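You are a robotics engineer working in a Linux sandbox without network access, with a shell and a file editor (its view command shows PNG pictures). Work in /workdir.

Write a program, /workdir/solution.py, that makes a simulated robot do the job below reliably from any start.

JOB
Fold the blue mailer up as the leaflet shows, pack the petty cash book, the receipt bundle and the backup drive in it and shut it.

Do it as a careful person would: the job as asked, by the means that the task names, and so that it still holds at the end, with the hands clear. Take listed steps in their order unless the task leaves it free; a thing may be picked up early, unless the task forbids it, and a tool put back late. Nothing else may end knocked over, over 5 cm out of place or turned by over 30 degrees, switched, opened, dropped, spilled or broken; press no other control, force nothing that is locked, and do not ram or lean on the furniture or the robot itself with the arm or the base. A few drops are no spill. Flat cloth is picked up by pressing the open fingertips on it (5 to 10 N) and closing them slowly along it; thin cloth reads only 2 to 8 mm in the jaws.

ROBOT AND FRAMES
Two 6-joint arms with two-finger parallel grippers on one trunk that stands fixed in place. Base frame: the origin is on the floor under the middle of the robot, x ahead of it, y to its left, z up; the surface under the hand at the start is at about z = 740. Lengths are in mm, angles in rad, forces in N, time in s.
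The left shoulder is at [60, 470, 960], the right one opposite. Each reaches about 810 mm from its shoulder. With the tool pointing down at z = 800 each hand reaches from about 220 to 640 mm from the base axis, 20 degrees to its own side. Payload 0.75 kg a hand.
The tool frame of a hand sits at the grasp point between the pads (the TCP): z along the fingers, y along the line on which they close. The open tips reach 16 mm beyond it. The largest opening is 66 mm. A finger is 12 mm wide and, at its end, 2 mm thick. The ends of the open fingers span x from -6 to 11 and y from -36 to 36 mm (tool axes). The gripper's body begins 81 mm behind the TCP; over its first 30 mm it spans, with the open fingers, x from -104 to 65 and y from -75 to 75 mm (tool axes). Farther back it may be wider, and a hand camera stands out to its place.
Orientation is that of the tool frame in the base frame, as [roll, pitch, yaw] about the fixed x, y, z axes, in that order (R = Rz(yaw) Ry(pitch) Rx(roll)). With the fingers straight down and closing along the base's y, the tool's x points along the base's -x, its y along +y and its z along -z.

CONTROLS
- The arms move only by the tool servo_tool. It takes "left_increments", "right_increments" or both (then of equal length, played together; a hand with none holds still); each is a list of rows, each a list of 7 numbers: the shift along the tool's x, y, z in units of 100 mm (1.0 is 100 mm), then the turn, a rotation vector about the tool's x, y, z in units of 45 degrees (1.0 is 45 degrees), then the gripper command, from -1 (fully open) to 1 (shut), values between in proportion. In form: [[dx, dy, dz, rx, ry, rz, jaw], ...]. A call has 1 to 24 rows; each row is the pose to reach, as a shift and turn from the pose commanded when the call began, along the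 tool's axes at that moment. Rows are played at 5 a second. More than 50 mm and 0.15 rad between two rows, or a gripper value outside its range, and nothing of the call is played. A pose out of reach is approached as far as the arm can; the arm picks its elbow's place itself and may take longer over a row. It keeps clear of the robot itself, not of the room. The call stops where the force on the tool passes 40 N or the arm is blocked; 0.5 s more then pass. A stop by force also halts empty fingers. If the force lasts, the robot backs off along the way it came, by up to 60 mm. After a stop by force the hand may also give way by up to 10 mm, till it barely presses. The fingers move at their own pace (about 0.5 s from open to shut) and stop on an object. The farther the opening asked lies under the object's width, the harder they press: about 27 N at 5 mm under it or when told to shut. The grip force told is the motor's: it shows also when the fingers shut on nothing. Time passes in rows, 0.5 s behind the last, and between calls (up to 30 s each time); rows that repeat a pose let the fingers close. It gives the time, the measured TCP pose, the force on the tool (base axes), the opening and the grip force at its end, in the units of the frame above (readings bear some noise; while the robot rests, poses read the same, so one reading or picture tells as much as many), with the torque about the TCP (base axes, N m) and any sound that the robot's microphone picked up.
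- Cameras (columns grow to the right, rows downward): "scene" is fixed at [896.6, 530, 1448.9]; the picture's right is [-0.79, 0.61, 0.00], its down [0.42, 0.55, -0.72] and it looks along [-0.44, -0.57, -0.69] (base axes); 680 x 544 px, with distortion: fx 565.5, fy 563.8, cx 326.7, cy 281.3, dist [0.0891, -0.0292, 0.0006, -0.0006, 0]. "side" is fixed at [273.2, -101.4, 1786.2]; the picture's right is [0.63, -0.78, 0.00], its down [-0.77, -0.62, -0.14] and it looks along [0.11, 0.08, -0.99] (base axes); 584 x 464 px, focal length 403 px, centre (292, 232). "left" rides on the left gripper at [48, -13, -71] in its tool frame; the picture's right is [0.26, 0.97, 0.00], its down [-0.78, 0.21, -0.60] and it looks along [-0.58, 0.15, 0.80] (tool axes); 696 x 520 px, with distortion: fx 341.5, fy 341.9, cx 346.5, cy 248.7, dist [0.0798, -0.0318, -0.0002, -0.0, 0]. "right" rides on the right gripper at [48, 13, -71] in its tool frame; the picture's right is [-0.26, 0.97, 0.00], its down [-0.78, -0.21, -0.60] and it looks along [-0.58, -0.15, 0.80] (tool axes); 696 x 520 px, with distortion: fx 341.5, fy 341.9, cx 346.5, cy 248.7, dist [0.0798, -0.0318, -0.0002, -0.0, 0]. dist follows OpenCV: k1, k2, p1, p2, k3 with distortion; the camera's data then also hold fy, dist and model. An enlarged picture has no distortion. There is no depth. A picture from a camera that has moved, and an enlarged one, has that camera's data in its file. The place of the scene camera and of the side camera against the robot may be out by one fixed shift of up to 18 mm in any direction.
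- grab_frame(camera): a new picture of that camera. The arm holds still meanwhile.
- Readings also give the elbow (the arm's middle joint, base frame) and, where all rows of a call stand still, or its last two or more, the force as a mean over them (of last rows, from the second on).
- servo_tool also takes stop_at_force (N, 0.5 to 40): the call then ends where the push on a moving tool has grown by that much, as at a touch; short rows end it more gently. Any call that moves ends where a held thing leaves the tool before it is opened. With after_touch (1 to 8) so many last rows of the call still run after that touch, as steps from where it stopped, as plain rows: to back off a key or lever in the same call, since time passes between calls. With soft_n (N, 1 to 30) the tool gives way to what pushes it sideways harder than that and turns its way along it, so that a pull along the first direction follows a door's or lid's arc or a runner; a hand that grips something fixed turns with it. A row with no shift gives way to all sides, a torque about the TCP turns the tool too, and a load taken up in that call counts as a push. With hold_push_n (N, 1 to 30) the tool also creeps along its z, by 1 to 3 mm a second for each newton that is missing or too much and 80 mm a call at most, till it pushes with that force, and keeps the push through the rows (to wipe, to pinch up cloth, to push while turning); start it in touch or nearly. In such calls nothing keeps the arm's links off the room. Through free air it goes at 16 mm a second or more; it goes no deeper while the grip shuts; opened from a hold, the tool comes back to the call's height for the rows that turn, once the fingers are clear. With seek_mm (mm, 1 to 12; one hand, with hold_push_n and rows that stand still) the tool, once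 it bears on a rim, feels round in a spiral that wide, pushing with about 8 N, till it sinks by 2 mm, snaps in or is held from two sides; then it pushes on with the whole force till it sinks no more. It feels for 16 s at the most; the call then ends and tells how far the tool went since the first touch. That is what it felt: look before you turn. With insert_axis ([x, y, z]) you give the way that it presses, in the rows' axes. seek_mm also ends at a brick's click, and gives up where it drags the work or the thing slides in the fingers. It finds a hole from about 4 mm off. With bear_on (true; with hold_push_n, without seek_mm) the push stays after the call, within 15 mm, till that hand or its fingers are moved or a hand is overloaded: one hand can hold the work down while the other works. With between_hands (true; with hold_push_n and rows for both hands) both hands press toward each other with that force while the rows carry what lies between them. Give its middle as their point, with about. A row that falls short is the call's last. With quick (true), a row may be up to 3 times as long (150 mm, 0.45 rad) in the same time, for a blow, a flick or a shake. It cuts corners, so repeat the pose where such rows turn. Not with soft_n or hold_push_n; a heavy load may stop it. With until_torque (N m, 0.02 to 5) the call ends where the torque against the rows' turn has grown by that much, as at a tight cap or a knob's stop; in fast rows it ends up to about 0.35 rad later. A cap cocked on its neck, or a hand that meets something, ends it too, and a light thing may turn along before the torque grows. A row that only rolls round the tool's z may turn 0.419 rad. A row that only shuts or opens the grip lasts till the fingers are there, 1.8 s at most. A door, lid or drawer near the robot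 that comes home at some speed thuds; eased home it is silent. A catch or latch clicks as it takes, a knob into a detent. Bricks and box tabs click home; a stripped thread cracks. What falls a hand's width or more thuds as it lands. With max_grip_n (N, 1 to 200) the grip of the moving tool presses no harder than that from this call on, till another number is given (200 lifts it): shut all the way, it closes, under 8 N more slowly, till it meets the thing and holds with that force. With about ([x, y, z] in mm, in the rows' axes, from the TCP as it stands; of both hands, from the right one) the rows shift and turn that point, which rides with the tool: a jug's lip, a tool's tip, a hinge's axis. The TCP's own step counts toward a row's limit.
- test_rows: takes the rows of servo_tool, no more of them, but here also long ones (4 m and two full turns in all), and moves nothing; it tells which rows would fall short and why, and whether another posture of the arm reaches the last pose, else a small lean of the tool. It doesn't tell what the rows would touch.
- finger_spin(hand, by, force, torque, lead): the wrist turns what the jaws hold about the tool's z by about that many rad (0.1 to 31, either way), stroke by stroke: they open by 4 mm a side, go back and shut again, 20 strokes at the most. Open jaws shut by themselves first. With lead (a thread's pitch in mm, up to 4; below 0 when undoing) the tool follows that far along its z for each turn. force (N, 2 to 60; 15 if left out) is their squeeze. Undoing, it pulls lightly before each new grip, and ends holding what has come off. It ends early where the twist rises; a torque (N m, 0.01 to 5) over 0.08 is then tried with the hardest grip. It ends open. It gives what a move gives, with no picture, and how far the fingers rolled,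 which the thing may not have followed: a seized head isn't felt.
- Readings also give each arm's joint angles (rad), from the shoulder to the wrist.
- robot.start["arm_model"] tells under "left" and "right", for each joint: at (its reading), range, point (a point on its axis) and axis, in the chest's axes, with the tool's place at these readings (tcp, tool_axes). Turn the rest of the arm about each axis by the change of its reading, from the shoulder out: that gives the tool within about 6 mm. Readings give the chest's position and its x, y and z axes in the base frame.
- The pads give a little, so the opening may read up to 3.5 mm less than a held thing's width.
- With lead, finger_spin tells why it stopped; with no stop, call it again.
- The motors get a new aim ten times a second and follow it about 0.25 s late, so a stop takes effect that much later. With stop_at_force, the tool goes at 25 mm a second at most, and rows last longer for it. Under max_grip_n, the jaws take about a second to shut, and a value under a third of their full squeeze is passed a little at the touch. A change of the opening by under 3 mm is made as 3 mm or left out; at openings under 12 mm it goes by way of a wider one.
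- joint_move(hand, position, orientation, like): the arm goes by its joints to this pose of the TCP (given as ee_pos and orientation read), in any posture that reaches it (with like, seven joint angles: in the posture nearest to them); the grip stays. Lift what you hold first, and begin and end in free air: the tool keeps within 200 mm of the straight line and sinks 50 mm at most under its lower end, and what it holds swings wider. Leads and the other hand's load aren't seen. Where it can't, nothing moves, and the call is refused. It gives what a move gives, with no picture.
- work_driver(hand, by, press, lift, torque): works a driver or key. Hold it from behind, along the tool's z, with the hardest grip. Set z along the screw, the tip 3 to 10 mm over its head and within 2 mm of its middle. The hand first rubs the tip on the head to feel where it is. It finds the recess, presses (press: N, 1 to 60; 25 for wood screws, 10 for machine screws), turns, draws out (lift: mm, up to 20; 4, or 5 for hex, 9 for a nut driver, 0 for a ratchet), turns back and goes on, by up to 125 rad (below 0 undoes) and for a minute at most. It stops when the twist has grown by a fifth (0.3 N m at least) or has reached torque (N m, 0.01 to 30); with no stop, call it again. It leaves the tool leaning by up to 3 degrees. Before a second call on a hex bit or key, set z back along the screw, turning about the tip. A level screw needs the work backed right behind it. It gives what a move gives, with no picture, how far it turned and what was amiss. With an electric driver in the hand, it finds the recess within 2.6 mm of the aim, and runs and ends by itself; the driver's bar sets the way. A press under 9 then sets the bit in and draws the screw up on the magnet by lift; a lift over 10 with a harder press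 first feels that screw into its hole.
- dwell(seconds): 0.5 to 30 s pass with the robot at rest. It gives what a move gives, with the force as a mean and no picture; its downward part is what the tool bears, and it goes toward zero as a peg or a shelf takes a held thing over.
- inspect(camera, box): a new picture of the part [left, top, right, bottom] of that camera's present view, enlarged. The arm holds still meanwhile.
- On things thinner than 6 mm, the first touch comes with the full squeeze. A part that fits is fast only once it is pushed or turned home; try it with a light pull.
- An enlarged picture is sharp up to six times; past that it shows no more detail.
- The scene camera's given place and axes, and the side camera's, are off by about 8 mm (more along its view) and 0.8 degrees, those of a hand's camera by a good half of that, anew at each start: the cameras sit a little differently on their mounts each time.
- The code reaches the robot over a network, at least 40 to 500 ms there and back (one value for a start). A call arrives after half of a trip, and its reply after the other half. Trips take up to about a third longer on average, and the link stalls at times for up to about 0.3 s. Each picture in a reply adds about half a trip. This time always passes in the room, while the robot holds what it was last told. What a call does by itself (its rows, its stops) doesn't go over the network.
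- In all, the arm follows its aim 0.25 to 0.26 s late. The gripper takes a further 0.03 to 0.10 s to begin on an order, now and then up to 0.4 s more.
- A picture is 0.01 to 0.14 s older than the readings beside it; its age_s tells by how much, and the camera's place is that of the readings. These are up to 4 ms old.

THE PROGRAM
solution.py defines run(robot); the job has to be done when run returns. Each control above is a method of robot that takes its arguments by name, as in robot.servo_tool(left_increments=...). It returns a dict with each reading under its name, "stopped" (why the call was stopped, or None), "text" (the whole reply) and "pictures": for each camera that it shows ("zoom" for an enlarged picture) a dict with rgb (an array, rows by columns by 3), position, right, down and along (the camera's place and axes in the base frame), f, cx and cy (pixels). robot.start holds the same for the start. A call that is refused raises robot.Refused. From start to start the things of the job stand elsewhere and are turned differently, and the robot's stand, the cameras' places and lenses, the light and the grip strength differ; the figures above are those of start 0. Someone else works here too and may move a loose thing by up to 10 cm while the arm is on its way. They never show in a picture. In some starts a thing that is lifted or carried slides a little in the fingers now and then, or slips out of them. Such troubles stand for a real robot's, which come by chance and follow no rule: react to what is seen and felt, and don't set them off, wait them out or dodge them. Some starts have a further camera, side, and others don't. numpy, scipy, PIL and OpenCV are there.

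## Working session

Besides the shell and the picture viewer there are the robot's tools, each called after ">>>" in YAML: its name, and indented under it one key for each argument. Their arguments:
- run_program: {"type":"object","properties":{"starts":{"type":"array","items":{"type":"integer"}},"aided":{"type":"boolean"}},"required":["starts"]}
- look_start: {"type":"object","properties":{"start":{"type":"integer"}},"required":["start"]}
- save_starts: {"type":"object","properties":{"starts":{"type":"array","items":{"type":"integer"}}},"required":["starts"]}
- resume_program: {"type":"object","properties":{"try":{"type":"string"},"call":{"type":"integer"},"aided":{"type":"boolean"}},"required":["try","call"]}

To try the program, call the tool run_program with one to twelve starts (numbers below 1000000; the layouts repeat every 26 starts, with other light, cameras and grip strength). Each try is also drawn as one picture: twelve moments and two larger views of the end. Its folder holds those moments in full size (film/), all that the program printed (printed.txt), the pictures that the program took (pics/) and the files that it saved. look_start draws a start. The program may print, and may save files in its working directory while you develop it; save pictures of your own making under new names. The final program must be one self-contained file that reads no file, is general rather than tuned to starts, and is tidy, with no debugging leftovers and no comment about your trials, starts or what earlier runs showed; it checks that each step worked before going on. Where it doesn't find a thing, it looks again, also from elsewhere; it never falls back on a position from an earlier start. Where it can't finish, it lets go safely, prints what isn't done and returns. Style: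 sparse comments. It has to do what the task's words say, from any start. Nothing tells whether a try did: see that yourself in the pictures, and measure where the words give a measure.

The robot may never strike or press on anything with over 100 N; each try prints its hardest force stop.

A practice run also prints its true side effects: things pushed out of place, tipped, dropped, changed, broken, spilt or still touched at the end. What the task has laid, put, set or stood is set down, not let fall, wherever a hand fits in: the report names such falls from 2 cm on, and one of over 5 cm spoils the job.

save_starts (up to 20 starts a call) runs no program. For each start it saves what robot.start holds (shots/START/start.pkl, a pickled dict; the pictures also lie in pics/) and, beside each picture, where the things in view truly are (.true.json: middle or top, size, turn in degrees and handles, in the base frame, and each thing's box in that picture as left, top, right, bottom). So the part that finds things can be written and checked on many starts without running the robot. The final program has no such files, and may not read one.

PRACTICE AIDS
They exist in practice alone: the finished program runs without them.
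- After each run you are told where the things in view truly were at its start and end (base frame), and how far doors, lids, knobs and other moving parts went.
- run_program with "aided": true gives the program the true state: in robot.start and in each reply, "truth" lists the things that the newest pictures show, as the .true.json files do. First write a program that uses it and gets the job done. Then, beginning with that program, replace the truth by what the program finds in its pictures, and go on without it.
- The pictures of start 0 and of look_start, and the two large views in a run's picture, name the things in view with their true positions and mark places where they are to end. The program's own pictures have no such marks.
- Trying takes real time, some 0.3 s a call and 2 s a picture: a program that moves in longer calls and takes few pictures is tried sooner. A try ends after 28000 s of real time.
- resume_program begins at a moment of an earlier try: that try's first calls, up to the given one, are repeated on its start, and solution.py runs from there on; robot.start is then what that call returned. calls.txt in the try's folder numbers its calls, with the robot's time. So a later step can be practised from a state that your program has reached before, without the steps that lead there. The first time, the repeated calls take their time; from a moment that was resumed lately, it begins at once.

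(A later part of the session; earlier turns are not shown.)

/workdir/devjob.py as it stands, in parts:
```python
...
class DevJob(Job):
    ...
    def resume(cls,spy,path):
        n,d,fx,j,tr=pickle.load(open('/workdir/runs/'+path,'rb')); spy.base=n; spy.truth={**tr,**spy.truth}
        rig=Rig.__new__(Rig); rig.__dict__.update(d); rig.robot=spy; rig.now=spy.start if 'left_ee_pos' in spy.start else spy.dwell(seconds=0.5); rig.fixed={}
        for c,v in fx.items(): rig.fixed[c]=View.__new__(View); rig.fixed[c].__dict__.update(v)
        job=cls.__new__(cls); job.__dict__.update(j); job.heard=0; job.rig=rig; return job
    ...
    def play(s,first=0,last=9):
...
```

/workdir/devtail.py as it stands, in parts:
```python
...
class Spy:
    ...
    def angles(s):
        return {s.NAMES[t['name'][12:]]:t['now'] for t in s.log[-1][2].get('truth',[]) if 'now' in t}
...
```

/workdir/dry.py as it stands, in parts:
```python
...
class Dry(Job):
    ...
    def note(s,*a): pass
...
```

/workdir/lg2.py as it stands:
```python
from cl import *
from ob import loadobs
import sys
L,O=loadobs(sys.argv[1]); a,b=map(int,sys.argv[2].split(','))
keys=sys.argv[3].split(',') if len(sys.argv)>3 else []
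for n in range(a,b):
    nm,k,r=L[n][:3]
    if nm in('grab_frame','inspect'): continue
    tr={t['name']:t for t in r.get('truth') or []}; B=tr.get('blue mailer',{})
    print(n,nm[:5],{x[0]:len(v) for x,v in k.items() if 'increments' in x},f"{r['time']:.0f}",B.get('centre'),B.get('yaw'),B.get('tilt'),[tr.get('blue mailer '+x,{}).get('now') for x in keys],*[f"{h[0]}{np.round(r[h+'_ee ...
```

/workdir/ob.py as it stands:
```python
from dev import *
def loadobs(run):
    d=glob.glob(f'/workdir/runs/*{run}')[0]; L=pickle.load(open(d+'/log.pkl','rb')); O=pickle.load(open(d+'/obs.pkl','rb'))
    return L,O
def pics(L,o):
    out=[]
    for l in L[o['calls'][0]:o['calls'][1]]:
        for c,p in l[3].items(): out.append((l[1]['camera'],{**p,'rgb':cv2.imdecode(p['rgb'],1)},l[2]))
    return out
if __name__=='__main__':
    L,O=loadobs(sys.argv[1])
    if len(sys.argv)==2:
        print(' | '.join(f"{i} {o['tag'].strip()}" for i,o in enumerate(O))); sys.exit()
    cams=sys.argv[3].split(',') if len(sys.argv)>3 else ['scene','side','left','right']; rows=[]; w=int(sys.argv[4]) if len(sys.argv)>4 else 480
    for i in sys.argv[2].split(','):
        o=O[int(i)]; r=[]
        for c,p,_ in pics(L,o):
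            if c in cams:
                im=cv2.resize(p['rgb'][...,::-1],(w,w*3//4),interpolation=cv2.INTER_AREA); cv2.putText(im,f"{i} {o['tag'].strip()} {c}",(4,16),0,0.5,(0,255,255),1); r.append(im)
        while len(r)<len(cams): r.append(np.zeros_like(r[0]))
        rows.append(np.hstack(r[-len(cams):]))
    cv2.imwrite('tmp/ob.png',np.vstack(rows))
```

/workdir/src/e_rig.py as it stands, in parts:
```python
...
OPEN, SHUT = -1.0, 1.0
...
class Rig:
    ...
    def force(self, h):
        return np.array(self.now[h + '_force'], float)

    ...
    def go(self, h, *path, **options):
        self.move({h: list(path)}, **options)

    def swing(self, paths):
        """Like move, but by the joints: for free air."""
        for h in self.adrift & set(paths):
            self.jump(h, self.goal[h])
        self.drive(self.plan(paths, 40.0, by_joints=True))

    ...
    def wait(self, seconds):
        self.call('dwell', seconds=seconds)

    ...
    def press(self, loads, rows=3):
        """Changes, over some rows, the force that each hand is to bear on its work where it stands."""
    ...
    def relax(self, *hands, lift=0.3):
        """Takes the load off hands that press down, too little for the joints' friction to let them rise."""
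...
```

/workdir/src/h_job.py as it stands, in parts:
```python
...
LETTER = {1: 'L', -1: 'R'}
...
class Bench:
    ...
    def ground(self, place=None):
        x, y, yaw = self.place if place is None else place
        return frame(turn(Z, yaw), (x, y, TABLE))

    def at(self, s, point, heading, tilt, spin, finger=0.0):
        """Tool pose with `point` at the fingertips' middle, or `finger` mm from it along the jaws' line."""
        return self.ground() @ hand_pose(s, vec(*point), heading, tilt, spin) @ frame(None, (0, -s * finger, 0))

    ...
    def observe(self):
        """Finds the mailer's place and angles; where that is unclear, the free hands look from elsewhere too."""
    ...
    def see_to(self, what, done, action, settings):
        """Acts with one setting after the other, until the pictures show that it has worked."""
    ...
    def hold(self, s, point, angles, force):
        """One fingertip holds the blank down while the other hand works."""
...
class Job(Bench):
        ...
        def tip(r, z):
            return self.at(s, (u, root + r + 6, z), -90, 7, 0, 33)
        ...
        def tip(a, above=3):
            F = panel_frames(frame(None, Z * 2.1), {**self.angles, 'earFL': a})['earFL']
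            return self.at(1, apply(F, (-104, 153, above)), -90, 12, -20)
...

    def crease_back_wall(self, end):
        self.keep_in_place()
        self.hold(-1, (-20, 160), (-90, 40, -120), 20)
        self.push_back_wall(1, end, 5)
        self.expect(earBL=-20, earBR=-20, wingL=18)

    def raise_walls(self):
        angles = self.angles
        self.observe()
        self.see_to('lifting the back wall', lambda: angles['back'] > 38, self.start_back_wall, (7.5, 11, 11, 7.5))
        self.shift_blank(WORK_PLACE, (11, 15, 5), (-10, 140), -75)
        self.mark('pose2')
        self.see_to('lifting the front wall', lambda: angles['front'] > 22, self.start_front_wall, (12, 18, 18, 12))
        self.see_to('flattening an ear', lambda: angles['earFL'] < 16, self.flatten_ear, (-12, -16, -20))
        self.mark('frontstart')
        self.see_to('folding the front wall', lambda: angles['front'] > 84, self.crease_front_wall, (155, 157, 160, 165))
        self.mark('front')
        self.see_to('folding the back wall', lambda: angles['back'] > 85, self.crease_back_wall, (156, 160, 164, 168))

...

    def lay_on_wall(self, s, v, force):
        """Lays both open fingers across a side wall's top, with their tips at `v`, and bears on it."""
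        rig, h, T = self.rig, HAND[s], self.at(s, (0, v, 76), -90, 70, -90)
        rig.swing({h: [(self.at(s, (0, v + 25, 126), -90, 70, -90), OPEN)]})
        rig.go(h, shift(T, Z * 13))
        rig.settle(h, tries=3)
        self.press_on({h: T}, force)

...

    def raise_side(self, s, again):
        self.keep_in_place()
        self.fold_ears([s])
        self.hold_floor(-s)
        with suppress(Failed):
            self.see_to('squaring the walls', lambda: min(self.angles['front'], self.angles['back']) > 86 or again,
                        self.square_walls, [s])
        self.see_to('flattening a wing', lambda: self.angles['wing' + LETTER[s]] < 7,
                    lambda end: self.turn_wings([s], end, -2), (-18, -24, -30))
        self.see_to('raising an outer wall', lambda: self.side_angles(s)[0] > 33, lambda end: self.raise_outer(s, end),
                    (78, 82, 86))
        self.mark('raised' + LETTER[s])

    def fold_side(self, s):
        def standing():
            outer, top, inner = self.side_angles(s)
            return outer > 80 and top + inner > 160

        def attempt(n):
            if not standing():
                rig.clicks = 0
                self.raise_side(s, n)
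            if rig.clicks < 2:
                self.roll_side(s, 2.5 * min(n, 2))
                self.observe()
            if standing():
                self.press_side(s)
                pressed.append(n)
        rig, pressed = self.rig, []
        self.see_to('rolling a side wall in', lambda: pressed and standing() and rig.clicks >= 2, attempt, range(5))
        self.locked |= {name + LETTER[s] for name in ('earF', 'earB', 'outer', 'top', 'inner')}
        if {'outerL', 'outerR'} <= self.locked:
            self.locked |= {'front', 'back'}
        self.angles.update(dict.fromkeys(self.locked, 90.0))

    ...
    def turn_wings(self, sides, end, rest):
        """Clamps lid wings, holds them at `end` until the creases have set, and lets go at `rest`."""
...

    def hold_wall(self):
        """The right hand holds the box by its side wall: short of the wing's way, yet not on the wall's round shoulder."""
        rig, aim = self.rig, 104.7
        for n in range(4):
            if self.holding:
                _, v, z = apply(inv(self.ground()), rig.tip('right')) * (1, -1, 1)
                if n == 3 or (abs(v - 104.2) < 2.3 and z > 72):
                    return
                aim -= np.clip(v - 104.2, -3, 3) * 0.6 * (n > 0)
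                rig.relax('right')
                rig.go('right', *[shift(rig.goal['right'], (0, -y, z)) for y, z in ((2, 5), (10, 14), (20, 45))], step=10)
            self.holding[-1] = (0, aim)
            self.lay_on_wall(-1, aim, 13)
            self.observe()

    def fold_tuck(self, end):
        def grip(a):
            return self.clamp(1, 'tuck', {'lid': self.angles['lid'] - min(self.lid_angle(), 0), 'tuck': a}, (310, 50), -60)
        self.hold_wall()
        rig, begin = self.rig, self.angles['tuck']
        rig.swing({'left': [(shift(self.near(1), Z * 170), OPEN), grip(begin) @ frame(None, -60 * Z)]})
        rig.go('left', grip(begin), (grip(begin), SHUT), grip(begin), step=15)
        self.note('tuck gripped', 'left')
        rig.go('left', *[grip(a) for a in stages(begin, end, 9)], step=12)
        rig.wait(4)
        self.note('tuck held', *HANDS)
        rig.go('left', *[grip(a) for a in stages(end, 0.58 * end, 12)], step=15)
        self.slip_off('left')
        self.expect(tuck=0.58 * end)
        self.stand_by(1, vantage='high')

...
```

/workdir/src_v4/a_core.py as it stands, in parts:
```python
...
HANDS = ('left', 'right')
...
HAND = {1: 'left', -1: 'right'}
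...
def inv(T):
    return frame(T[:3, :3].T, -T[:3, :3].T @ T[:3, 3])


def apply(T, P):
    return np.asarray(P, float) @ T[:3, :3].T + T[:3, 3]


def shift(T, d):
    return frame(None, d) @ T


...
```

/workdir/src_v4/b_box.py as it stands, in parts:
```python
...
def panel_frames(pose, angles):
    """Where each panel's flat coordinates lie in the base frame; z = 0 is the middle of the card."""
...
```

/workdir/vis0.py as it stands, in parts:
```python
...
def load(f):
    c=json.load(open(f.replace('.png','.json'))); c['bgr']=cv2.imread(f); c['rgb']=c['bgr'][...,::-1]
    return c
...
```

View /workdir/tmp/ob.png

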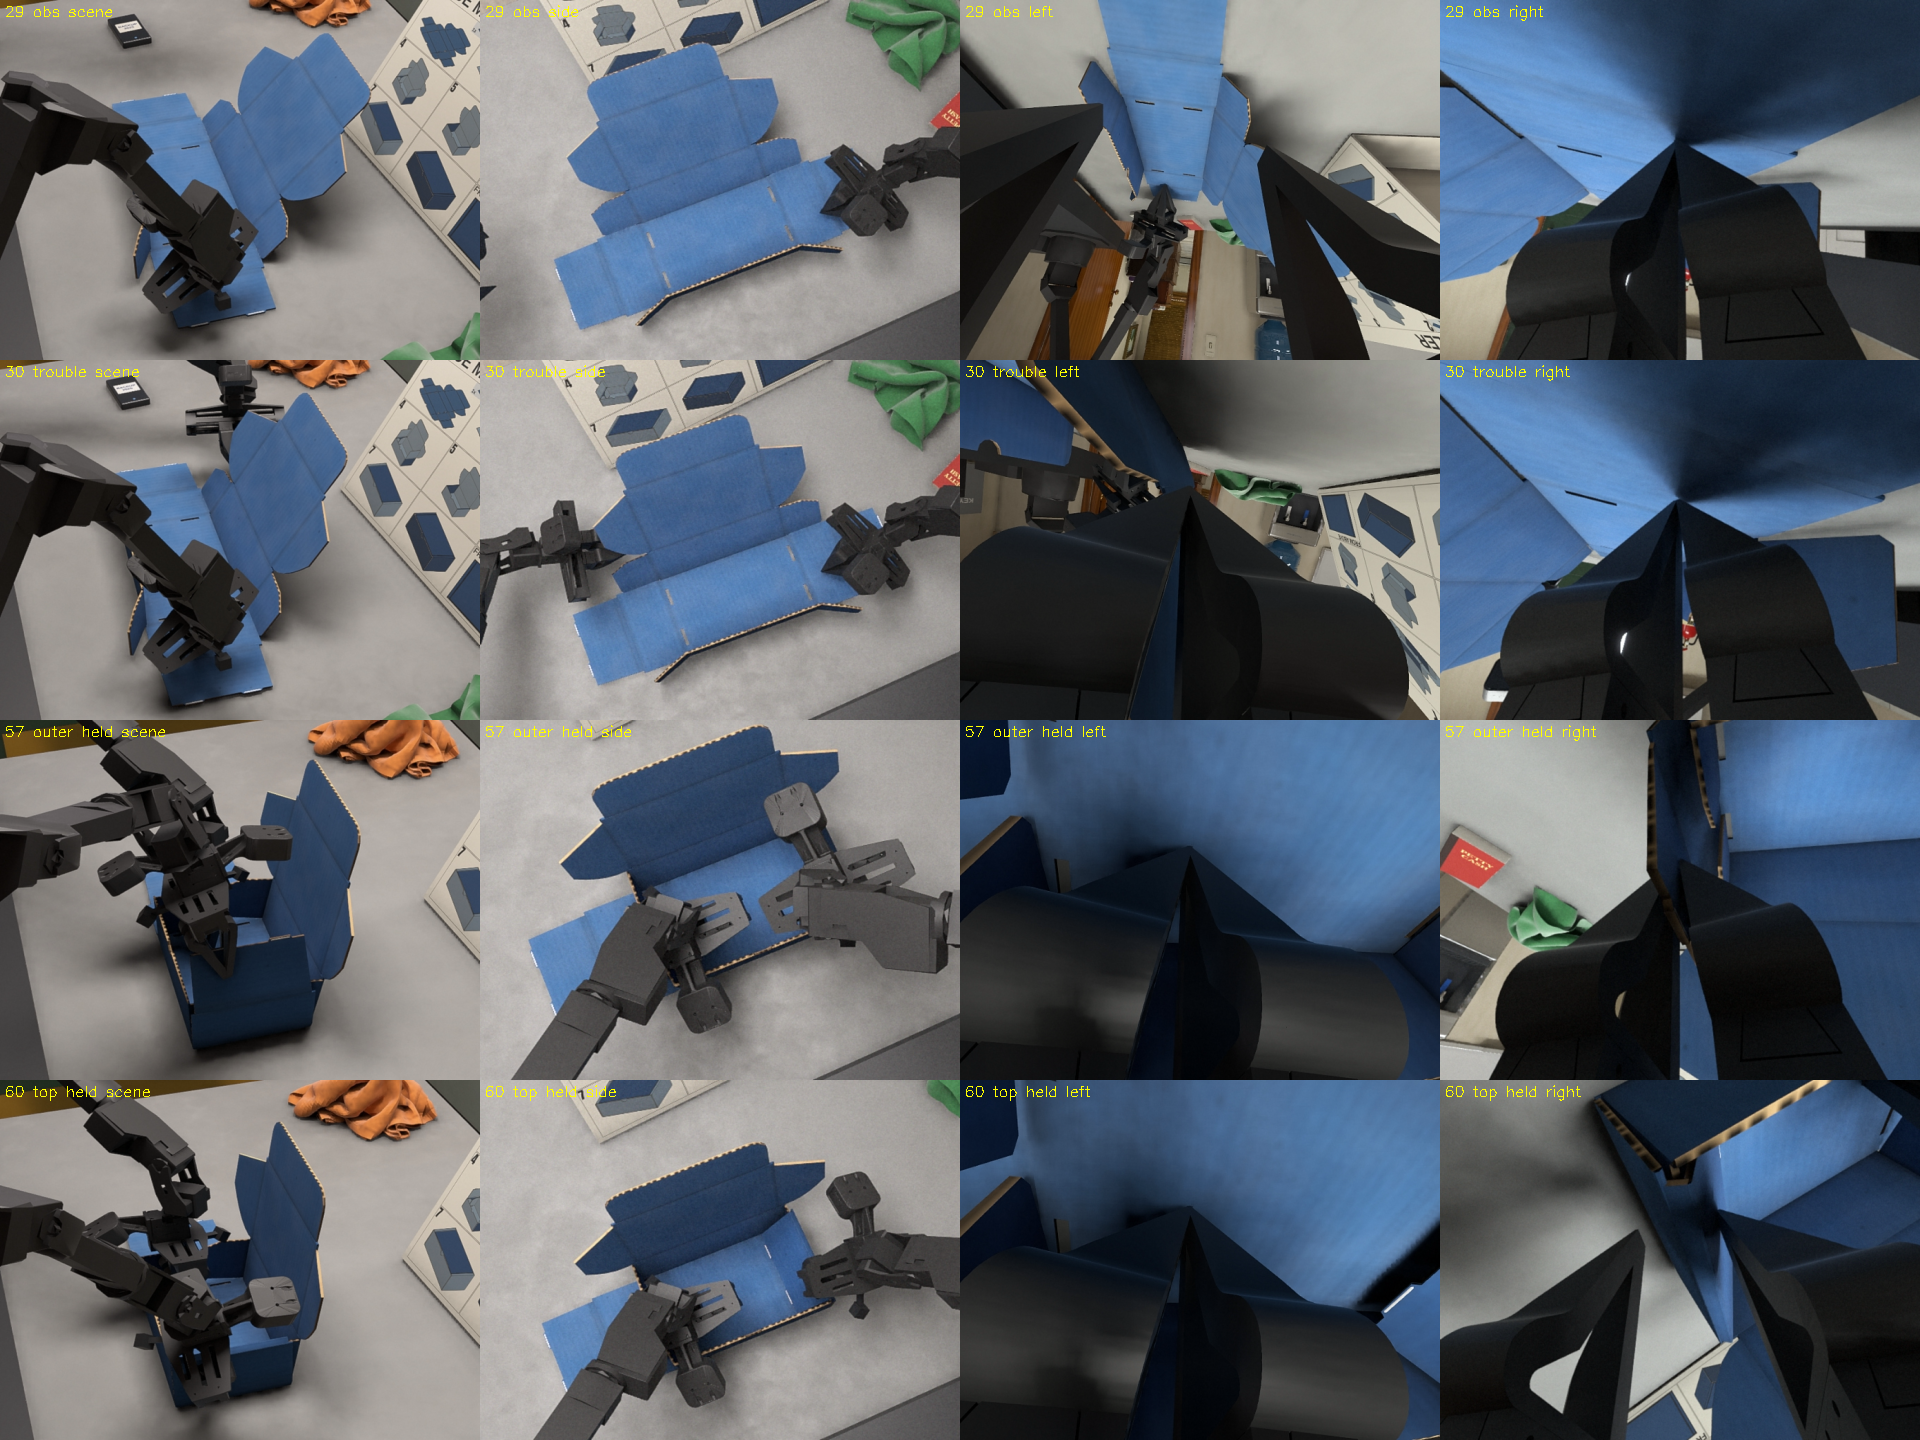

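```bash
cd /workdir; cat > q3.py <<'E'
from cl import *
import sys,re
for d in sorted(glob.glob('runs/06[49]_*')):
    try: O=pickle.load(open(d+'/obs.pkl','rb'))
    except Exception as e: continue
    out=''
    for i,o in enumerate(O):
        if o['tag'].strip()=='outer held':
            k='R' if abs(o['angles']['outerR']-78)<8 else 'L'; s=1 if k=='L' else -1
            b=O[i-1]; ob=O[i-2]
            U=lambda a: apply(panel_frames(np.eye(4),a)['wing'+k],(192.5,s*157.5,0))[0]
            a=b['angles']; f=ob['found'][1]; n=O[i+1]['angles']
            out+=f" | {k} b{a['back']:.1f} l{a['lid']:.1f} w{a['wing'+k]:.1f} U{U(a):.1f} seen{U(f):.1f} -> b{n['back']:.0f} w{n['wing'+k]:.0f}"
    print(d[5:],out)
E
python3 q3.py; python3 lg2.py 069_start104 308,314 'back wall,lid,left lid wing,left back ear'
```

```text
064_start45  | R b89.5 l-0.1 w1.2 U66.5 seen64.3 -> b89 w1 | L b89.0 l4.3 w-3.4 U68.0 seen71.4 -> b89 w-3
064_start56  | R b90.1 l2.5 w1.7 U62.0 seen63.2 -> b89 w2 | L b88.2 l1.7 w-3.1 U72.0 seen73.6 -> b88 w-2
064_start66  | R b89.6 l1.1 w1.5 U64.7 seen64.2 -> b89 w2 | L b89.3 l-0.8 w-1.2 U70.2 seen69.0 -> b89 w-2
064_start68  | R b86.3 l-1.3 w1.1 U74.8 seen70.4 -> b86 w1 | L b88.0 l-1.6 w-22.4 U95.5 seen90.9 -> b88 w-24
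064_start70  | R b91.4 l0.5 w1.5 U61.3 seen60.0 -> b90 w2 | L b90.5 l-0.9 w-1.9 U68.3 seen65.3 -> b90 w-2
064_start71  | R b90.3 l-0.5 w1.1 U65.2 seen62.3 -> b90 w1 | L b89.8 l4.1 w-2.0 U65.0 seen68.2 -> b90 w-2
064_start80  | R b89.3 l0.2 w1.7 U66.1 seen64.6 -> b87 w1 | L b88.8 l-0.7 w-2.2 U72.2 seen71.7 -> b89 w-2
064_start81  | R b92.0 l1.7 w1.5 U58.9 seen59.4 -> b78 w7 | L b88.4 l-2.6 w-1.3 U74.0 seen72.7 -> b88 w-2
064_start82  | R b85.5 l0.7 w2.5 U73.1 seen71.8 -> b85 w2 | L b87.9 l-0.2 w-27.4 U99.1 seen97.4 -> b88 w-26
064_start86  | R b86.8 l-1.0 w1.0 U73.5 seen69.8 -> b86 w1 | L b87.9 l-0.8 w-15.7 U88.2 seen83.9 -> b88 w-13
064_start89  | R b87.4 l2.2 w1.3 U68.6 seen69.0 -> b87 w1 | L b88.0 l3.2 w-18.5 U86.9 seen89.2 -> b88 w-18
064_start91  | R b87.9 l0.7 w1.7 U68.7 seen67.5 -> b87 w2 | L b88.9 l-1.6 w-1.5 U72.1 seen70.4 -> b89 w-2
069_start104  | R b91.7 l2.5 w1.4 U58.7 seen59.9 -> b76 w9 | L b88.2 l3.6 w-3.1 U70.2 seen74.3 -> b88 w-3
069_start106  | R b87.4 l1.0 w1.4 U69.8 seen68.7 -> b86 w1 | L b88.4 l4.2 w-2.7 U68.7 seen72.0 -> b88 w-2
069_start112  | R b91.7 l0.4 w1.6 U60.7 seen59.0 -> b88 w2 | L b88.9 l-1.3 w-2.0 U72.3 seen70.6 -> b89 w-2
069_start115  | R b89.7 l-0.2 w1.0 U66.3 seen63.6 -> b90 w1 | L b89.5 l3.7 w-3.3 U67.4 seen70.1 -> b90 w-3
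069_start66  | R b89.3 l0.6 w1.4 U66.0 seen64.5 -> b89 w1 | L b88.7 l-0.9 w-1.0 U71.3 seen70.8 -> b89 w-2
069_start81  | R b87.2 l1.1 w1.3 U70.1 seen69.6 -> b87 w2 | L b88.4 l-1.3 w-1.5 U72.8 seen71.5 -> b88 w-2
069_start82  | R b86.0 l0.1 w2.4 U72.6 seen70.4 -> b85 w2 | L b87.9 l0.3 w-18.8 U90.3 seen88.7 -> b88 w-19
069_start93  | R b90.0 l1.3 w1.8 U63.3 seen62.3 -> b90 w2 | L b89.7 l1.7 w-0.8 U66.3 seen65.7 -> b90 w-1
069_start94  | R b87.5 l2.1 w1.4 U68.4 seen68.7 -> b86 w2 | L b88.0 l2.0 w-18.6 U88.1 seen88.5 -> b88 w-19
069_start95  | R b87.3 l1.8 w1.9 U68.6 seen68.6 -> b86 w2 | L b88.0 l-0.7 w-19.3 U91.6 seen88.9 -> b88 w-19
069_start96  | R b88.0 l-0.9 w0.9 U70.8 seen67.1 -> b87 w1 | L b89.0 l-3.5 w-1.4 U73.6 seen69.2 -> b89 w-2
069_start97  | R b89.2 l-2.0 w0.7 U69.5 seen64.0 -> b89 w1 | L b89.0 l-1.4 w-15.4 U86.2 seen81.7 -> b89 w-15
310 servo {'l': 7} 493 [409.0, -5.0, 742.0] -93.0 0 [None, None, 14.7, 0.0] l[543 218 841]F[-10   1   2] r[ 373 -173  758]F[-6 -4 31] 
311 servo {'l': 5} 495 [409.0, -5.0, 742.0] -93.0 0 [48.6, -0.0, 14.7, 0.0] l[538 118 788]F[-10   5   4] r[ 373 -173  758]F[-7 -5 31] 
312 servo {'l': 24} 498 [406.0, -16.0, 747.0] -93.0 3 [60.1, -0.1, 19.6, 1.3] l[520  84 805]F[-11   4   3] r[ 376 -172  760]F[0 0 0] stopped in row 12 (right hand): the forc
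```

```bash
cd /workdir; cat fo1.py; grep -n -B6 -A6 TROUBLE runs/069_start97/trace.txt | cut -c1-260; grep -n -A3 'folding the back wall' runs/069_start112/trace.txt | cut -c1-200
```

```text
from cl import *
from ob import loadobs
import glob,collections,sys
R=collections.defaultdict(list)
for d in sorted(glob.glob('runs/054_*')+glob.glob('runs/064_*')):
    try: L,O=loadobs(d[5:])
    except Exception as e: print(d,'no log'); continue
    ends=[(o['calls'][1],o['tag']) for o in O]; best={}
    for n,l in enumerate(L):
        r=l[2]
        if 'left_force' not in r: continue
        i=next((k for k,(e,t) in enumerate(ends) if e>n),len(ends)-1); tag=ends[i][1] if ends[i][1]!='obs' else 'after '+ends[i-1][1]
        for h in HANDS:
            f=np.linalg.norm(r[h+'_force']); k=(tag,h[0]); best[k]=max(best.get(k,0),f)
    for k,f in best.items(): R[k].append(round(f))
for k,v in R.items():
    if max(v)>=29: print(k,sorted(v)[::-1][:14],'med',np.median(v))
33-401 obs [403 -1 0.2] front=35 #21
34-> flattening an ear -12
35-415   flat [403 -1 0.3] front=22 earFL=-2 |l p[-100  152   19] m[ 1 -1  1] F[ 1 -1  4] w0 #22
36-421 obs [403 -1 0.2] front=27 #23
37-MARK frontstart call 240
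38-> folding the front wall 155
39:TROUBLE folding the front wall stopped in row 23 (right hand): the force on the tool passed its limit at 40 N (the readings are from after the stop); the commanded pose is now the m crease_front_wall:1426 go:615 move:612
40-439   trouble [436 -2 -4.2] front=78 earFL=8 |l p[-11  35  44] m[0 0 0] F[ 4 -5  0] w66 |r p[ 21 -40   6] m[0 0 0] F[0 1 1] w0 ^row 23 (right hand): the force on the tool passed its limit #24
41-464 obs [438 -1 -5.0]  #25
42-> folding the front wall 157
43-> sliding the blank into place 0
44-484 obs [408 7 1.6]  #26
45-498 obs [409 8 1.7] front=61 #27
42:> folding the back wall 156
43-399 obs [414 3 -2.7] earFL=-25 #26
44-423   back held [399 5 2.0] back=147 earBL=-24 wingL=16 earBR=-24 |l p[ 0 84 38] m[2 0 3] F[ 2  2 10] w0 #27
45-431 obs [399 5 2.1] back=85 earBR=-10 #28 e.place[ 1.1 -2.8  0.3]
46:> folding the back wall 160
47-452   back held [399 4 2.1] back=157 earBL=-61 wingL=12 earBR=-61 |l p[ 2 85 36] m[6 1 5] F[ 3  4 10] w0 #29
48-460 obs [398 5 2.2] front=80 back=94 earBR=-30 #30
49-MARK 1 call 284
```

```bash
cd /workdir; cat > q4.py <<'E'
from cl import *
from ob import loadobs
import sys,re
for d in sorted(glob.glob('runs/069_*')):
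    try: L,O=loadobs(d[5:])
    except Exception as e: print(d,'nolog'); continue
    tags={o['calls'][0]:o['tag'].strip() for o in O}
    out=''
    for h in HANDS:
        seg=[]
        for n,l in enumerate(L):
            if l[0] not in('servo_tool','dwell','joint_move'): 
                if n in tags and seg and tags[n]!='obs': seg[-1]=seg[-1][:2]+(tags[n],)
                continue
            r=l[2]; F=np.array(r[h+'_force']); moving=h+'_increments' in l[1]
            if not moving and F[2]>12 or (moving and F[2]>12 and not seg): seg.append((np.linalg.norm(F),F[2],''))
            else:
                if len(seg)>3 and max(x[0] for x in seg)>30:
                    m=max(range(len(seg)),key=lambda i:seg[i][0]); t=[x[2] for x in seg[m:] if x[2]]
                    out+=f" |{h[0]} {seg[1][0]:.0f}>{seg[m][0]:.0f} {t[0] if t else ''}"
                seg=[]
    print(d[9:],out)
E
python3 q4.py
```

```text
start104  |r 31>31 back held
start106  |r 30>34 back held
start112 
start115 
start66 
start81 
start82 
start93 
start94 
start95 
start96  |r 30>32 back held
start97  |r 26>31 back held
```

```bash
cd /workdir; cat > q5.py <<'E'
from cl import *
from ob import loadobs
import sys,re
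for d in sorted(glob.glob('runs/06[49]_*')):
    try: L,O=loadobs(d[5:])
    except Exception as e: continue
    out=''
    for tag in('front held','back held'):
        i=next((i for i,o in enumerate(O) if o['tag'].strip() in(tag,'trouble') and (tag=='front held' or o['angles']['front']>80 and o['tag'].strip()!='front held')),None)
        if i is None: continue
        a,b=O[i-1],O[i]
        rs=[l[2] for l in L[a['calls'][1]:b['calls'][0]] if l[0] in('servo_tool','dwell')]
        out+=f" | {b['tag'].strip():10s} F0 {np.round(rs[0]['right_force']).astype(int)} max {max(np.linalg.norm(r['right_force']) for r in rs):.0f} moved {np.round(b['place']-a['place']).astype(int)} back {b['angles']['back']:.0f}"
    print(d[5:],out)
E
python3 q5.py
```

```text
064_start45  | front held F0 [-5 -4 17] max 20 moved [ 4 -1 -1] back 47 | back held  F0 [-3  0 28] max 28 moved [-3  1  1] back 151
064_start56  | front held F0 [ 0 -1 19] max 26 moved [ 2 -1 -1] back 48 | back held  F0 [-3 -1 29] max 30 moved [-4  1  1] back 150
064_start66  | front held F0 [-2 -4 19] max 20 moved [1 0 0] back 49 | back held  F0 [-3 -2 27] max 28 moved [-7  1  2] back 150
064_start68  | front held F0 [-5 -6 17] max 20 moved [ 2  0 -1] back 49 | back held  F0 [-2 -1 24] max 26 moved [-13   2   4] back 147
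064_start70  | front held F0 [-2 -2 18] max 20 moved [ 2  0 -1] back 49 | back held  F0 [-1  0 26] max 27 moved [-6  1  2] back 153
064_start71  | front held F0 [-2 -2 16] max 18 moved [ 2  0 -1] back 48 | back held  F0 [-4 -1 26] max 27 moved [-4  1  1] back 151
064_start80  | front held F0 [-2 -2 17] max 19 moved [ 2 -1 -1] back 50 | back held  F0 [-3  0 28] max 28 moved [-4  1  1] back 151
064_start81  | front held F0 [-3 -3 18] max 19 moved [ 2 -1 -1] back 49 | back held  F0 [-2  2 25] max 26 moved [-14   2   5] back 147
064_start82  | front held F0 [-3 -5 19] max 22 moved [ 3  0 -1] back 48 | trouble    F0 [-1  0 28] max 28 moved [-66 -48  23] back 54
064_start86  | front held F0 [-1 -2 18] max 18 moved [ 3  0 -1] back 49 | back held  F0 [ 0  2 24] max 24 moved [-10   1   3] back 148
064_start89  | front held F0 [-4 -5 17] max 22 moved [ 2  0 -1] back 48 | back held  F0 [-4  0 26] max 29 moved [-9  2  3] back 149
064_start91  | front held F0 [-4 -5 17] max 20 moved [ 3  0 -1] back 47 | back held  F0 [-1 -2 26] max 26 moved [-6  1  2] back 149
069_start104  | front held F0 [-6 -6 21] max 23 moved [ 1 -1  0] back 49 | trouble    F0 [-6 -4 31] max 32 moved [ -8 -25  -1] back 58
069_start106  | front held F0 [-6 -6 16] max 22 moved [ 5 -1 -1] back 47 | back held  F0 [-5 -3 30] max 34 moved [-8  2  3] back 149
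069_start112  | front held F0 [-3 -3 16] max 20 moved [ 3 -1 -1] back 49 | back held  F0 [ 1  3 21] max 24 moved [-15   2   5] back 147
069_start115  | front held F0 [-5 -5 17] max 19 moved [2 0 0] back 49 | back held  F0 [-2  0 27] max 27 moved [-5  1  2] back 151
069_start66  | front held F0 [-6 -8 17] max 20 moved [ 2  0 -1] back 49 | back held  F0 [-4 -1 25] max 25 moved [-11   2   4] back 149
069_start81  | front held F0 [ 1 -2 20] max 21 moved [ 2 -1 -1] back 48 | back held  F0 [-5  0 26] max 26 moved [-10   2   3] back 149
069_start82  | front held F0 [-1 -1 18] max 21 moved [ 2 -1 -1] back 48 | back held  F0 [ 0  1 27] max 28 moved [-10   2   3] back 148
069_start93  | front held F0 [-4 -4 15] max 22 moved [ 2  0 -1] back 48 | back held  F0 [-5 -1 25] max 26 moved [-6  1  2] back 151
069_start94  | front held F0 [-1 -2 16] max 18 moved [ 2 -1 -1] back 49 | back held  F0 [-1  2 22] max 26 moved [-9  2  3] back 149
069_start95  | front held F0 [-1 -2 18] max 19 moved [ 3 -1 -1] back 48 | back held  F0 [ 0  0 27] max 28 moved [-9  2  3] back 149
069_start96  | front held F0 [-4 -4 17] max 18 moved [1 0 0] back 48 | back held  F0 [-4 -4 29] max 30 moved [-7  2  2] back 150
069_start97  | trouble    F0 [-7 -8 19] max 24 moved [32 -1 -4] back 46 | back held  F0 [-2  0 26] max 31 moved [-7  1  2] back 150
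```

```bash
cd /workdir; sed -n 60,141p src/a_core.py; grep -n -A32 'def arm_hulls' src/*.py | cut -d- -f3- | head -60
```

```text
def inv(T):
    return frame(T[:3, :3].T, -T[:3, :3].T @ T[:3, 3])


def apply(T, P):
    return np.asarray(P, float) @ T[:3, :3].T + T[:3, 3]


def shift(T, d):
    return frame(None, d) @ T


def nudge(x):
    """Small rigid motion from a shift in mm and a rotation vector in degrees."""
    return frame(rot(np.radians(x[3:6])), x[:3])


def blend(A, B, t):
    return frame(A[:3, :3] @ rot(t * rotvec(A[:3, :3].T @ B[:3, :3])), A[:3, 3] + t * (B[:3, 3] - A[:3, 3]))


# ---------------------------------------------------------------- arm kinematics

UPPER, FORE, WRIST = np.hypot(59.55, 300), 300.0, 199.8
BEND = np.arctan2(59.55, 300)
FLANGE = np.array([[0, 0, 1.0], [0, 1, 0], [-1, 0, 0]])
Q_LOW = vec(-3.054, -1.815, 0.035, -3.054, -1.832, -3.054)
Q_HIGH = vec(3.054, 1.221, 3.106, 3.054, 2.199, 3.054)


def joint_signs(s):
    return vec(-s, 1, 1, -s, 1, -s)


def links(s, q):
    """Frames of the six joints and of the tool, for joint angles in right-handed signs."""
    T = frame(rot(Z * q[0]), (60, 470 * s, 960))
    out = [T]
    for axis, angle, shift in ((Y, q[1], (0, 0, 0)), (Y, q[2] - np.pi / 2, (59.55, 0, 300)), (X, q[3], (200, 0, 0)),
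                               (Y, q[4], (100, 0, 0)), (X, q[5], (0, 0, 0))):
        T = T @ frame(rot(axis * angle), shift)
        out.append(T)
    return out + [T @ frame(FLANGE, (WRIST, 0, 0))]


def solve_arm(s, T, near=None):
    """Joint angles for a tool pose (nearest to `near`), or None where the arm is too short."""
    w = T[:3, 3] - WRIST * T[:3, 2] - vec(60, 470 * s, 960)
    r, d = np.hypot(w[0], w[1]), np.linalg.norm(w)
    if d > UPPER + FORE - 1 or d < 80:
        return None
    shoulder = np.pi / 2 - np.arctan2(w[2], r) - np.arccos((UPPER ** 2 + d * d - FORE ** 2) / (2 * UPPER * d)) - BEND
    elbow = np.pi - np.arccos((UPPER ** 2 + FORE ** 2 - d * d) / (2 * UPPER * FORE)) + BEND
    waist = np.arctan2(w[1], w[0])
    M = (rot(Z * waist) @ rot(Y * (shoulder + elbow - np.pi / 2))).T @ T[:3, :3] @ FLANGE.T
    options = []
    for k in (1, -1):
        options.append(vec(waist, shoulder, elbow, np.arctan2(k * M[1, 0], -k * M[2, 0]),
                           k * np.arccos(np.clip(M[0, 0], -1, 1)), np.arctan2(k * M[0, 1], k * M[0, 2])))
    if near is None:
        return options[0]
    for q in options:
        q[3::2] = near[3::2] + wrap(q[3::2] - near[3::2], 2 * np.pi)
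    return min(options, key=lambda q: np.abs(q - near).sum())


def in_range(q, margin=0.03):
    return q is not None and bool(np.all(q > Q_LOW + margin) and np.all(q < Q_HIGH - margin))


def attitude(heading, tilt, spin):
    """Tool axes: turned by `spin` about the vertical, then the fingers swung by `tilt` from down toward `heading`."""
    return turn(vec(sind(heading), -cosd(heading), 0), tilt) @ turn(Z, spin) @ np.diag([-1.0, 1, -1])


def jacobian(s, q, point=None):
    """How the tool moves (mm at `point`, rad) with each joint."""
    F = links(s, q)
    point = F[-1][:3, 3] if point is None else point
    axes = [T[:3, k] for T, k in zip(F, (2, 1, 1, 0, 1, 0))]
    return np.array([np.r_[np.cross(a, point - T[:3, 3]), a] for a, T in zip(axes, F)]).T
src/d_err.py:23:def arm_hulls(s, q, width):
    """Convex pieces that cover an arm: the two fingers, the gripper's body, the links."""
    F = links(s, q)
    fingers = [(FINGER + Y * width / 2) * vec(1, k, 1) for k in (1, -1)]
    return [apply(F[-1], P) for P in fingers + BODY] + [apply(F[i], P) for i, P in LIMBS]


def hide(view, hulls, margin):
    mask = np.zeros(view.hidden.shape, np.uint8)
    for P in hulls:
        P = np.linspace(P[:, None], P[None], 7).reshape(-1, 3)
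        P = P[apply(inv(view.pose), P)[:, 2] > 8]
        if len(P) > 2:
            cv2.fillConvexPoly(mask, cv2.convexHull(view.project(P).astype(np.int32)), 1)
    view.hidden = cv2.dilate(mask, np.ones((2 * margin + 1,) * 2, np.uint8)).astype(np.float32)


def camera_pose(s, q, error):
    """True pose of a hand's camera; `error` holds six joint offsets (degrees) and the mount's nudge."""
    return links(s, q + np.radians(error[:6]))[-1] @ MOUNT[s] @ nudge(error[6:])


def colour_masks(rgb):
    red, blue = rgb[..., 0], rgb[..., 2]
    return (blue > 1.3 * red + 6) & (blue > 65) & (rgb[..., 1] > red), (blue < 1.2 * red) & (red > 80)


def search_blank(views):
    """Rough x, y and yaw of the flat blank, by laying its shape over what the pictures show of the table."""
    cell = 4.0
    xs, ys = np.arange(-150, 950, cell), np.arange(-700, 700, cell)
    grid = np.stack([*np.meshgrid(xs, ys, indexing='ij'), np.full((len(xs), len(ys)), TABLE + CARD)], -1)
    votes = np.zeros(grid.shape[:2], np.float32)
```

```bash
cd /workdir; cp -r src src_v5; python3 - <<'E'
import re
p='src/h_job.py'; s=open(p).read()
def rep(a,b):
    global s
    assert s.count(a)==1,(s.count(a),a); s=s.replace(a,b)
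rep('''    def lay_on_wall(self, s, v, force):
        """Lays both open fingers across a side wall's top, with their tips at `v`, and bears on it."""
        rig, h, T = self.rig, HAND[s], self.at(s, (0, v, 76), -90, 70, -90)
        rig.swing({h: [(self.at(s, (0, v + 25, 126), -90, 70, -90), OPEN)]})
''','''    def across_wall(self, s, v, z):
        return self.at(s, (0, v, z), -90, 70, -90)

    def lay_on_wall(self, s, v, force):
        """Lays both open fingers across a side wall's top, with their tips at `v`, and bears on it."""
        rig, h, T = self.rig, HAND[s], self.across_wall(s, v, 76)
        rig.swing({h: [(self.across_wall(s, v + 25, 126), OPEN)]})
''')
a=s.index('    def hold_wall(self):'); b=s.index('    def fold_tuck')
s=s[:a]+'''    def hold_wall(self):
        """The right hand holds the box by its side wall: short of the wing's way, yet not on the wall's round shoulder."""
        def reach():
            rig.wait(1)
            return -apply(inv(self.ground()), rig.tip('right'))[1]
        rig = self.rig
        if not self.holding:  # a nudge tells where the wall is, more exactly than the pictures do
            rig.swing({'right': [(self.across_wall(-1, 150, 90), OPEN)]})
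            rig.go('right', self.across_wall(-1, 122, 58))
            rig.go('right', self.across_wall(-1, 105, 58), step=3)
            self.place = self.place + (0, 5, 0)
            self.holding[-1] = 0
            self.observe()
            self.holding[-1] = reach() - 8
            self.note(f'felt {self.holding[-1]:.1f}', 'right')
        aim = seat = self.holding[-1]
        for n in range(4):
            miss = reach() - seat
            if abs(miss) < 1.8:
                return
            aim -= np.clip(miss, -3, 3) * 0.6 * (n > 0)
            rig.relax('right')
            rig.go('right', *[shift(rig.goal['right'], (0, -y, z)) for y, z in ((2, 5), (10, 14), (20, 45))], step=10)
            self.lay_on_wall(-1, aim + 0.5, 13)
            self.observe()
            self.note('laid', 'right')

'''+s[b:]
rep('''        self.see_to('flattening a wing', lambda: self.angles['wing' + LETTER[s]] < 7,
                    lambda end: self.turn_wings([s], end, -2), (-18, -24, -30))
''','''        self.see_to('flattening a wing', lambda: self.wing_is_clear(s), lambda end: self.turn_wings([s], end, -2), (-18, -24, -30))
''')
rep('''    def raise_side(self, s, again):
''','''    def wing_is_clear(self, s):
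        """Whether the side flap can rise past the lid's wing."""
        name = 'wing' + LETTER[s]
        return self.angles[name] < 7 and apply(panel_frames(np.eye(4), self.angles)[name], (192, s * 157, 0))[0] > 62

    def raise_side(self, s, again):
''')
rep('''        rig, pressed = self.rig, []
        self.see_to('rolling a side wall in', lambda: pressed and standing() and rig.clicks >= 2, attempt, range(5))
''','''        rig, pressed = self.rig, []  # a click between two calls goes unheard: then the wall has to stand a second pressing
        self.see_to('rolling a side wall in', lambda: standing() and len(pressed) > (rig.clicks < 2), attempt, range(6))
''')
rep('''            if not standing():
                rig.clicks = 0
''','''            if not standing():
                rig.clicks, pressed[:] = 0, []
''')
rep("self.crease_back_wall, (156, 160, 164, 168))","self.crease_back_wall, (156, 156, 160, 164, 168))")
rep('''        self.hold(-1, (-20, 160), (-90, 40, -120), 20)
''','''        self.hold(-1, (-20, 160), (-90, 40, -120), 20)
        rig.press({'right': rig.load['right'] + np.clip(np.linalg.norm(rig.force('right')) - 27, -5, 8) * Z}, rows=2)
''')
rep('''    def crease_back_wall(self, end):
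''','''    def crease_back_wall(self, end):
        rig = self.rig
''')
open(p,'w').write(s)
E
cat dry.py | head -60; python3 dry.py 2 2>&1 | tail -20
```

```text
import os; os.environ['OPENBLAS_NUM_THREADS']='1'
from dev import *
from scipy.spatial import ConvexHull
import inspect as insp
NAMES=['fA','fB','rail','d405','bridge','cam','neck','upper','fore','fore2','wrist']
def plate2(o):
    g=np.stack(np.meshgrid(np.arange(o[:,0].min(),o[:,0].max(),12),np.arange(o[:,1].min(),o[:,1].max(),12)),-1).reshape(-1,2)
    g=g[inside(o,g)]; return np.vstack([np.c_[g,np.zeros(len(g))],rim_samples(o,5)[0]])
PL2={n:plate2(p[3]) for n,p in PANELS.items()}
EQ=lambda H: np.unique(ConvexHull(H).equations.round(5),axis=0)
def dense(H): return np.linspace(H[:,None],H[None],5).reshape(-1,3)
def gap(A,B):
    if np.linalg.norm(A.mean(0)-B.mean(0))>260: return 99
    f=lambda A,B:(dense(B)@(e:=EQ(A))[:,:3].T+e[:,3]).max(1).min()
    return min(f(A,B),f(B,A))
class Fake:
    def __init__(s):
        s.cmd={h:rest_pose(SIDE[h]) for h in HANDS}; s.w={h:66. for h in HANDS}; s.t=0; s.n=0; s.job=None; s.q={h:solve_arm(SIDE[h],s.cmd[h]) for h in HANDS}
        s.start={**s.reply(),'pictures':{}}; s.on=True
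    def reply(s):
        r={'stopped':None,'text':'','time':s.t}
        for h in HANDS:
            T=s.cmd[h]; r.update({h+'_ee_pos':T[:3,3],h+'_orientation':Rotation.from_matrix(T[:3,:3]).as_euler('xyz'),h+'_joint angles':np.insert(s.q[h]*joint_signs(SIDE[h]),2,0),h+'_force':[0,0,0],h+'_gripper_width':max(s.w[h],1.8)})
        return r
    def dwell(s,seconds): s.t+=seconds+0.6; s.n+=1; return s.reply()
    def joint_move(s,hand,position,orientation,like):
        s.cmd[hand]=frame(Rotation.from_euler('xyz',orientation).as_matrix(),position); s.q[hand]=solve_arm(SIDE[hand],s.cmd[hand]); s.t+=2.5; return s.reply()
    def servo_tool(s,**k):
        T0=dict(s.cmd); hs=[h for h in HANDS if h+'_increments' in k]; n=len(k[hs[0]+'_increments']); s.t+=0.75+0.2*n; s.n+=1; worst={}
        def rec(key,d,lim):
            if d<lim: worst[key]=min(worst.get(key,99),round(d))
        j=s.job
        if s.on and j.place is not None:
            F=panel_frames(on_table(*j.place),j.angles); P=[(m,apply(F[m],PL2[m])) for m in PANELS]; allP=np.vstack([p for m,p in P]); lab=sum([[m]*len(p) for m,p in P],[])
        for i in range(n):
            for h in hs:
                r=np.array(k[h+'_increments'][i]); s.cmd[h]=T0[h]@frame(rot(r[3:6]*np.pi/4),r[:3]*100); s.w[h]=33*(1-r[6]); s.q[h]=solve_arm(SIDE[h],s.cmd[h],s.q[h])
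            if not s.on or (n-1-i)%2: continue
            HH={h:arm_hulls(SIDE[h],s.q[h],s.w[h]) for h in HANDS}
            for h in hs:
                q=s.q[h]; m=np.degrees(np.minimum(q-Q_LOW,Q_HIGH-q)); rec(f'{h[0]}.j{m.argmin()}',m.min(),9); rec(h[0]+'.sing',np.degrees(q[4]),14)
                for nm,H in zip(NAMES,HH[h]):
                    if nm=='upper': continue
                    lo=H[H[:,2]<885]
                    if len(lo): rec(f'{h[0]}.{nm}-BEAM',lo[:,0].min()-195,3)
                    if nm not in('fA','fB'): rec(f'{h[0]}.{nm}-TABLE',H[:,2].min()-TABLE,14)
                    if j.place is not None and nm!='fore':
                        e=EQ(H); d=(allP@e[:,:3].T+e[:,3]).max(1); a=d.argmin()
                        if nm in('fA','fB'):
                            if 'swing' in [f.function for f in insp.stack(0)[:6]]: rec(f'{h[0]}.f-{lab[a]}',d[a]-1.4,8)
                        else: rec(f'{h[0]}.{nm}-{lab[a]}',d[a]-1.4,8)
            if np.linalg.norm(s.cmd['left'][:3,3]-s.cmd['right'][:3,3])<330:
                for na,A in zip(NAMES,HH['left']):
                    for nb,B in zip(NAMES,HH['right']):
                        if 'upper' not in(na,nb): rec(f'HH {na}-{nb}',gap(A,B),18)
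        if worst:
            st=[f'{f.function}:{f.lineno}' for f in insp.stack(0) if f.filename.endswith(('h_job.py','g_cal.py'))]
            print(f'{s.t:.0f}',' '.join(st[:2]),' '.join(f'{k}={v}' for k,v in worst.items()))
        return s.reply()
import builtins
1015 lift_off:197 shut_lid:843 l.cam-tuck=3
1017 lift_off:198 shut_lid:843 l.cam-tuck=7
1064 shut_lid:838 see_to:154 l.cam-tuck=3
1065 shut_lid:840 see_to:154 l.cam-tuck=3
1072 lift_off:197 shut_lid:843 l.cam-tuck=3
1074 lift_off:198 shut_lid:843 l.cam-tuck=7
1122 shut_lid:838 see_to:154 l.cam-tuck=3
1123 shut_lid:840 see_to:154 l.cam-tuck=3
1129 lift_off:197 shut_lid:843 l.cam-tuck=3
1131 lift_off:198 shut_lid:843 l.cam-tuck=7
Traceback (most recent call last):
  File "/workdir/dry.py", line 95, in <module>
    step()
    ~~~~^^
  File "/workdir/src/h_job.py", line 851, in close
    self.see_to('shutting the lid', lambda: self.lid_angle() > 86, self.shut_lid, (12, 16, 20, 20))
    ~~~~~~~~~~~^^^^^^^^^^^^^^^^^^^^^^^^^^^^^^^^^^^^^^^^^^^^^^^^^^^^^^^^^^^^^^^^^^^^^^^^^^^^^^^^^^^^
  File "/workdir/src/h_job.py", line 160, in see_to
    raise Failed(f'{what} did not succeed')
dev.Failed: shutting the lid did not succeed
```

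```bash
cd /workdir; python3 dry.py 2 2>&1 | grep -E 'hold_wall|lay_on' | head; cat > e26.py <<'E'
def experiment(robot):
    job=DevJob.resume(robot,'069_start66/ck_8.pkl'); job.limit=3000; job.play(9,9)
E
./mk.sh devjob.py e26.py; cat mk.sh
```

```text
#!/bin/bash
cat src/[a-y]_*.py "$@" devtail.py > solution.py; python3 -m py_compile solution.py
```

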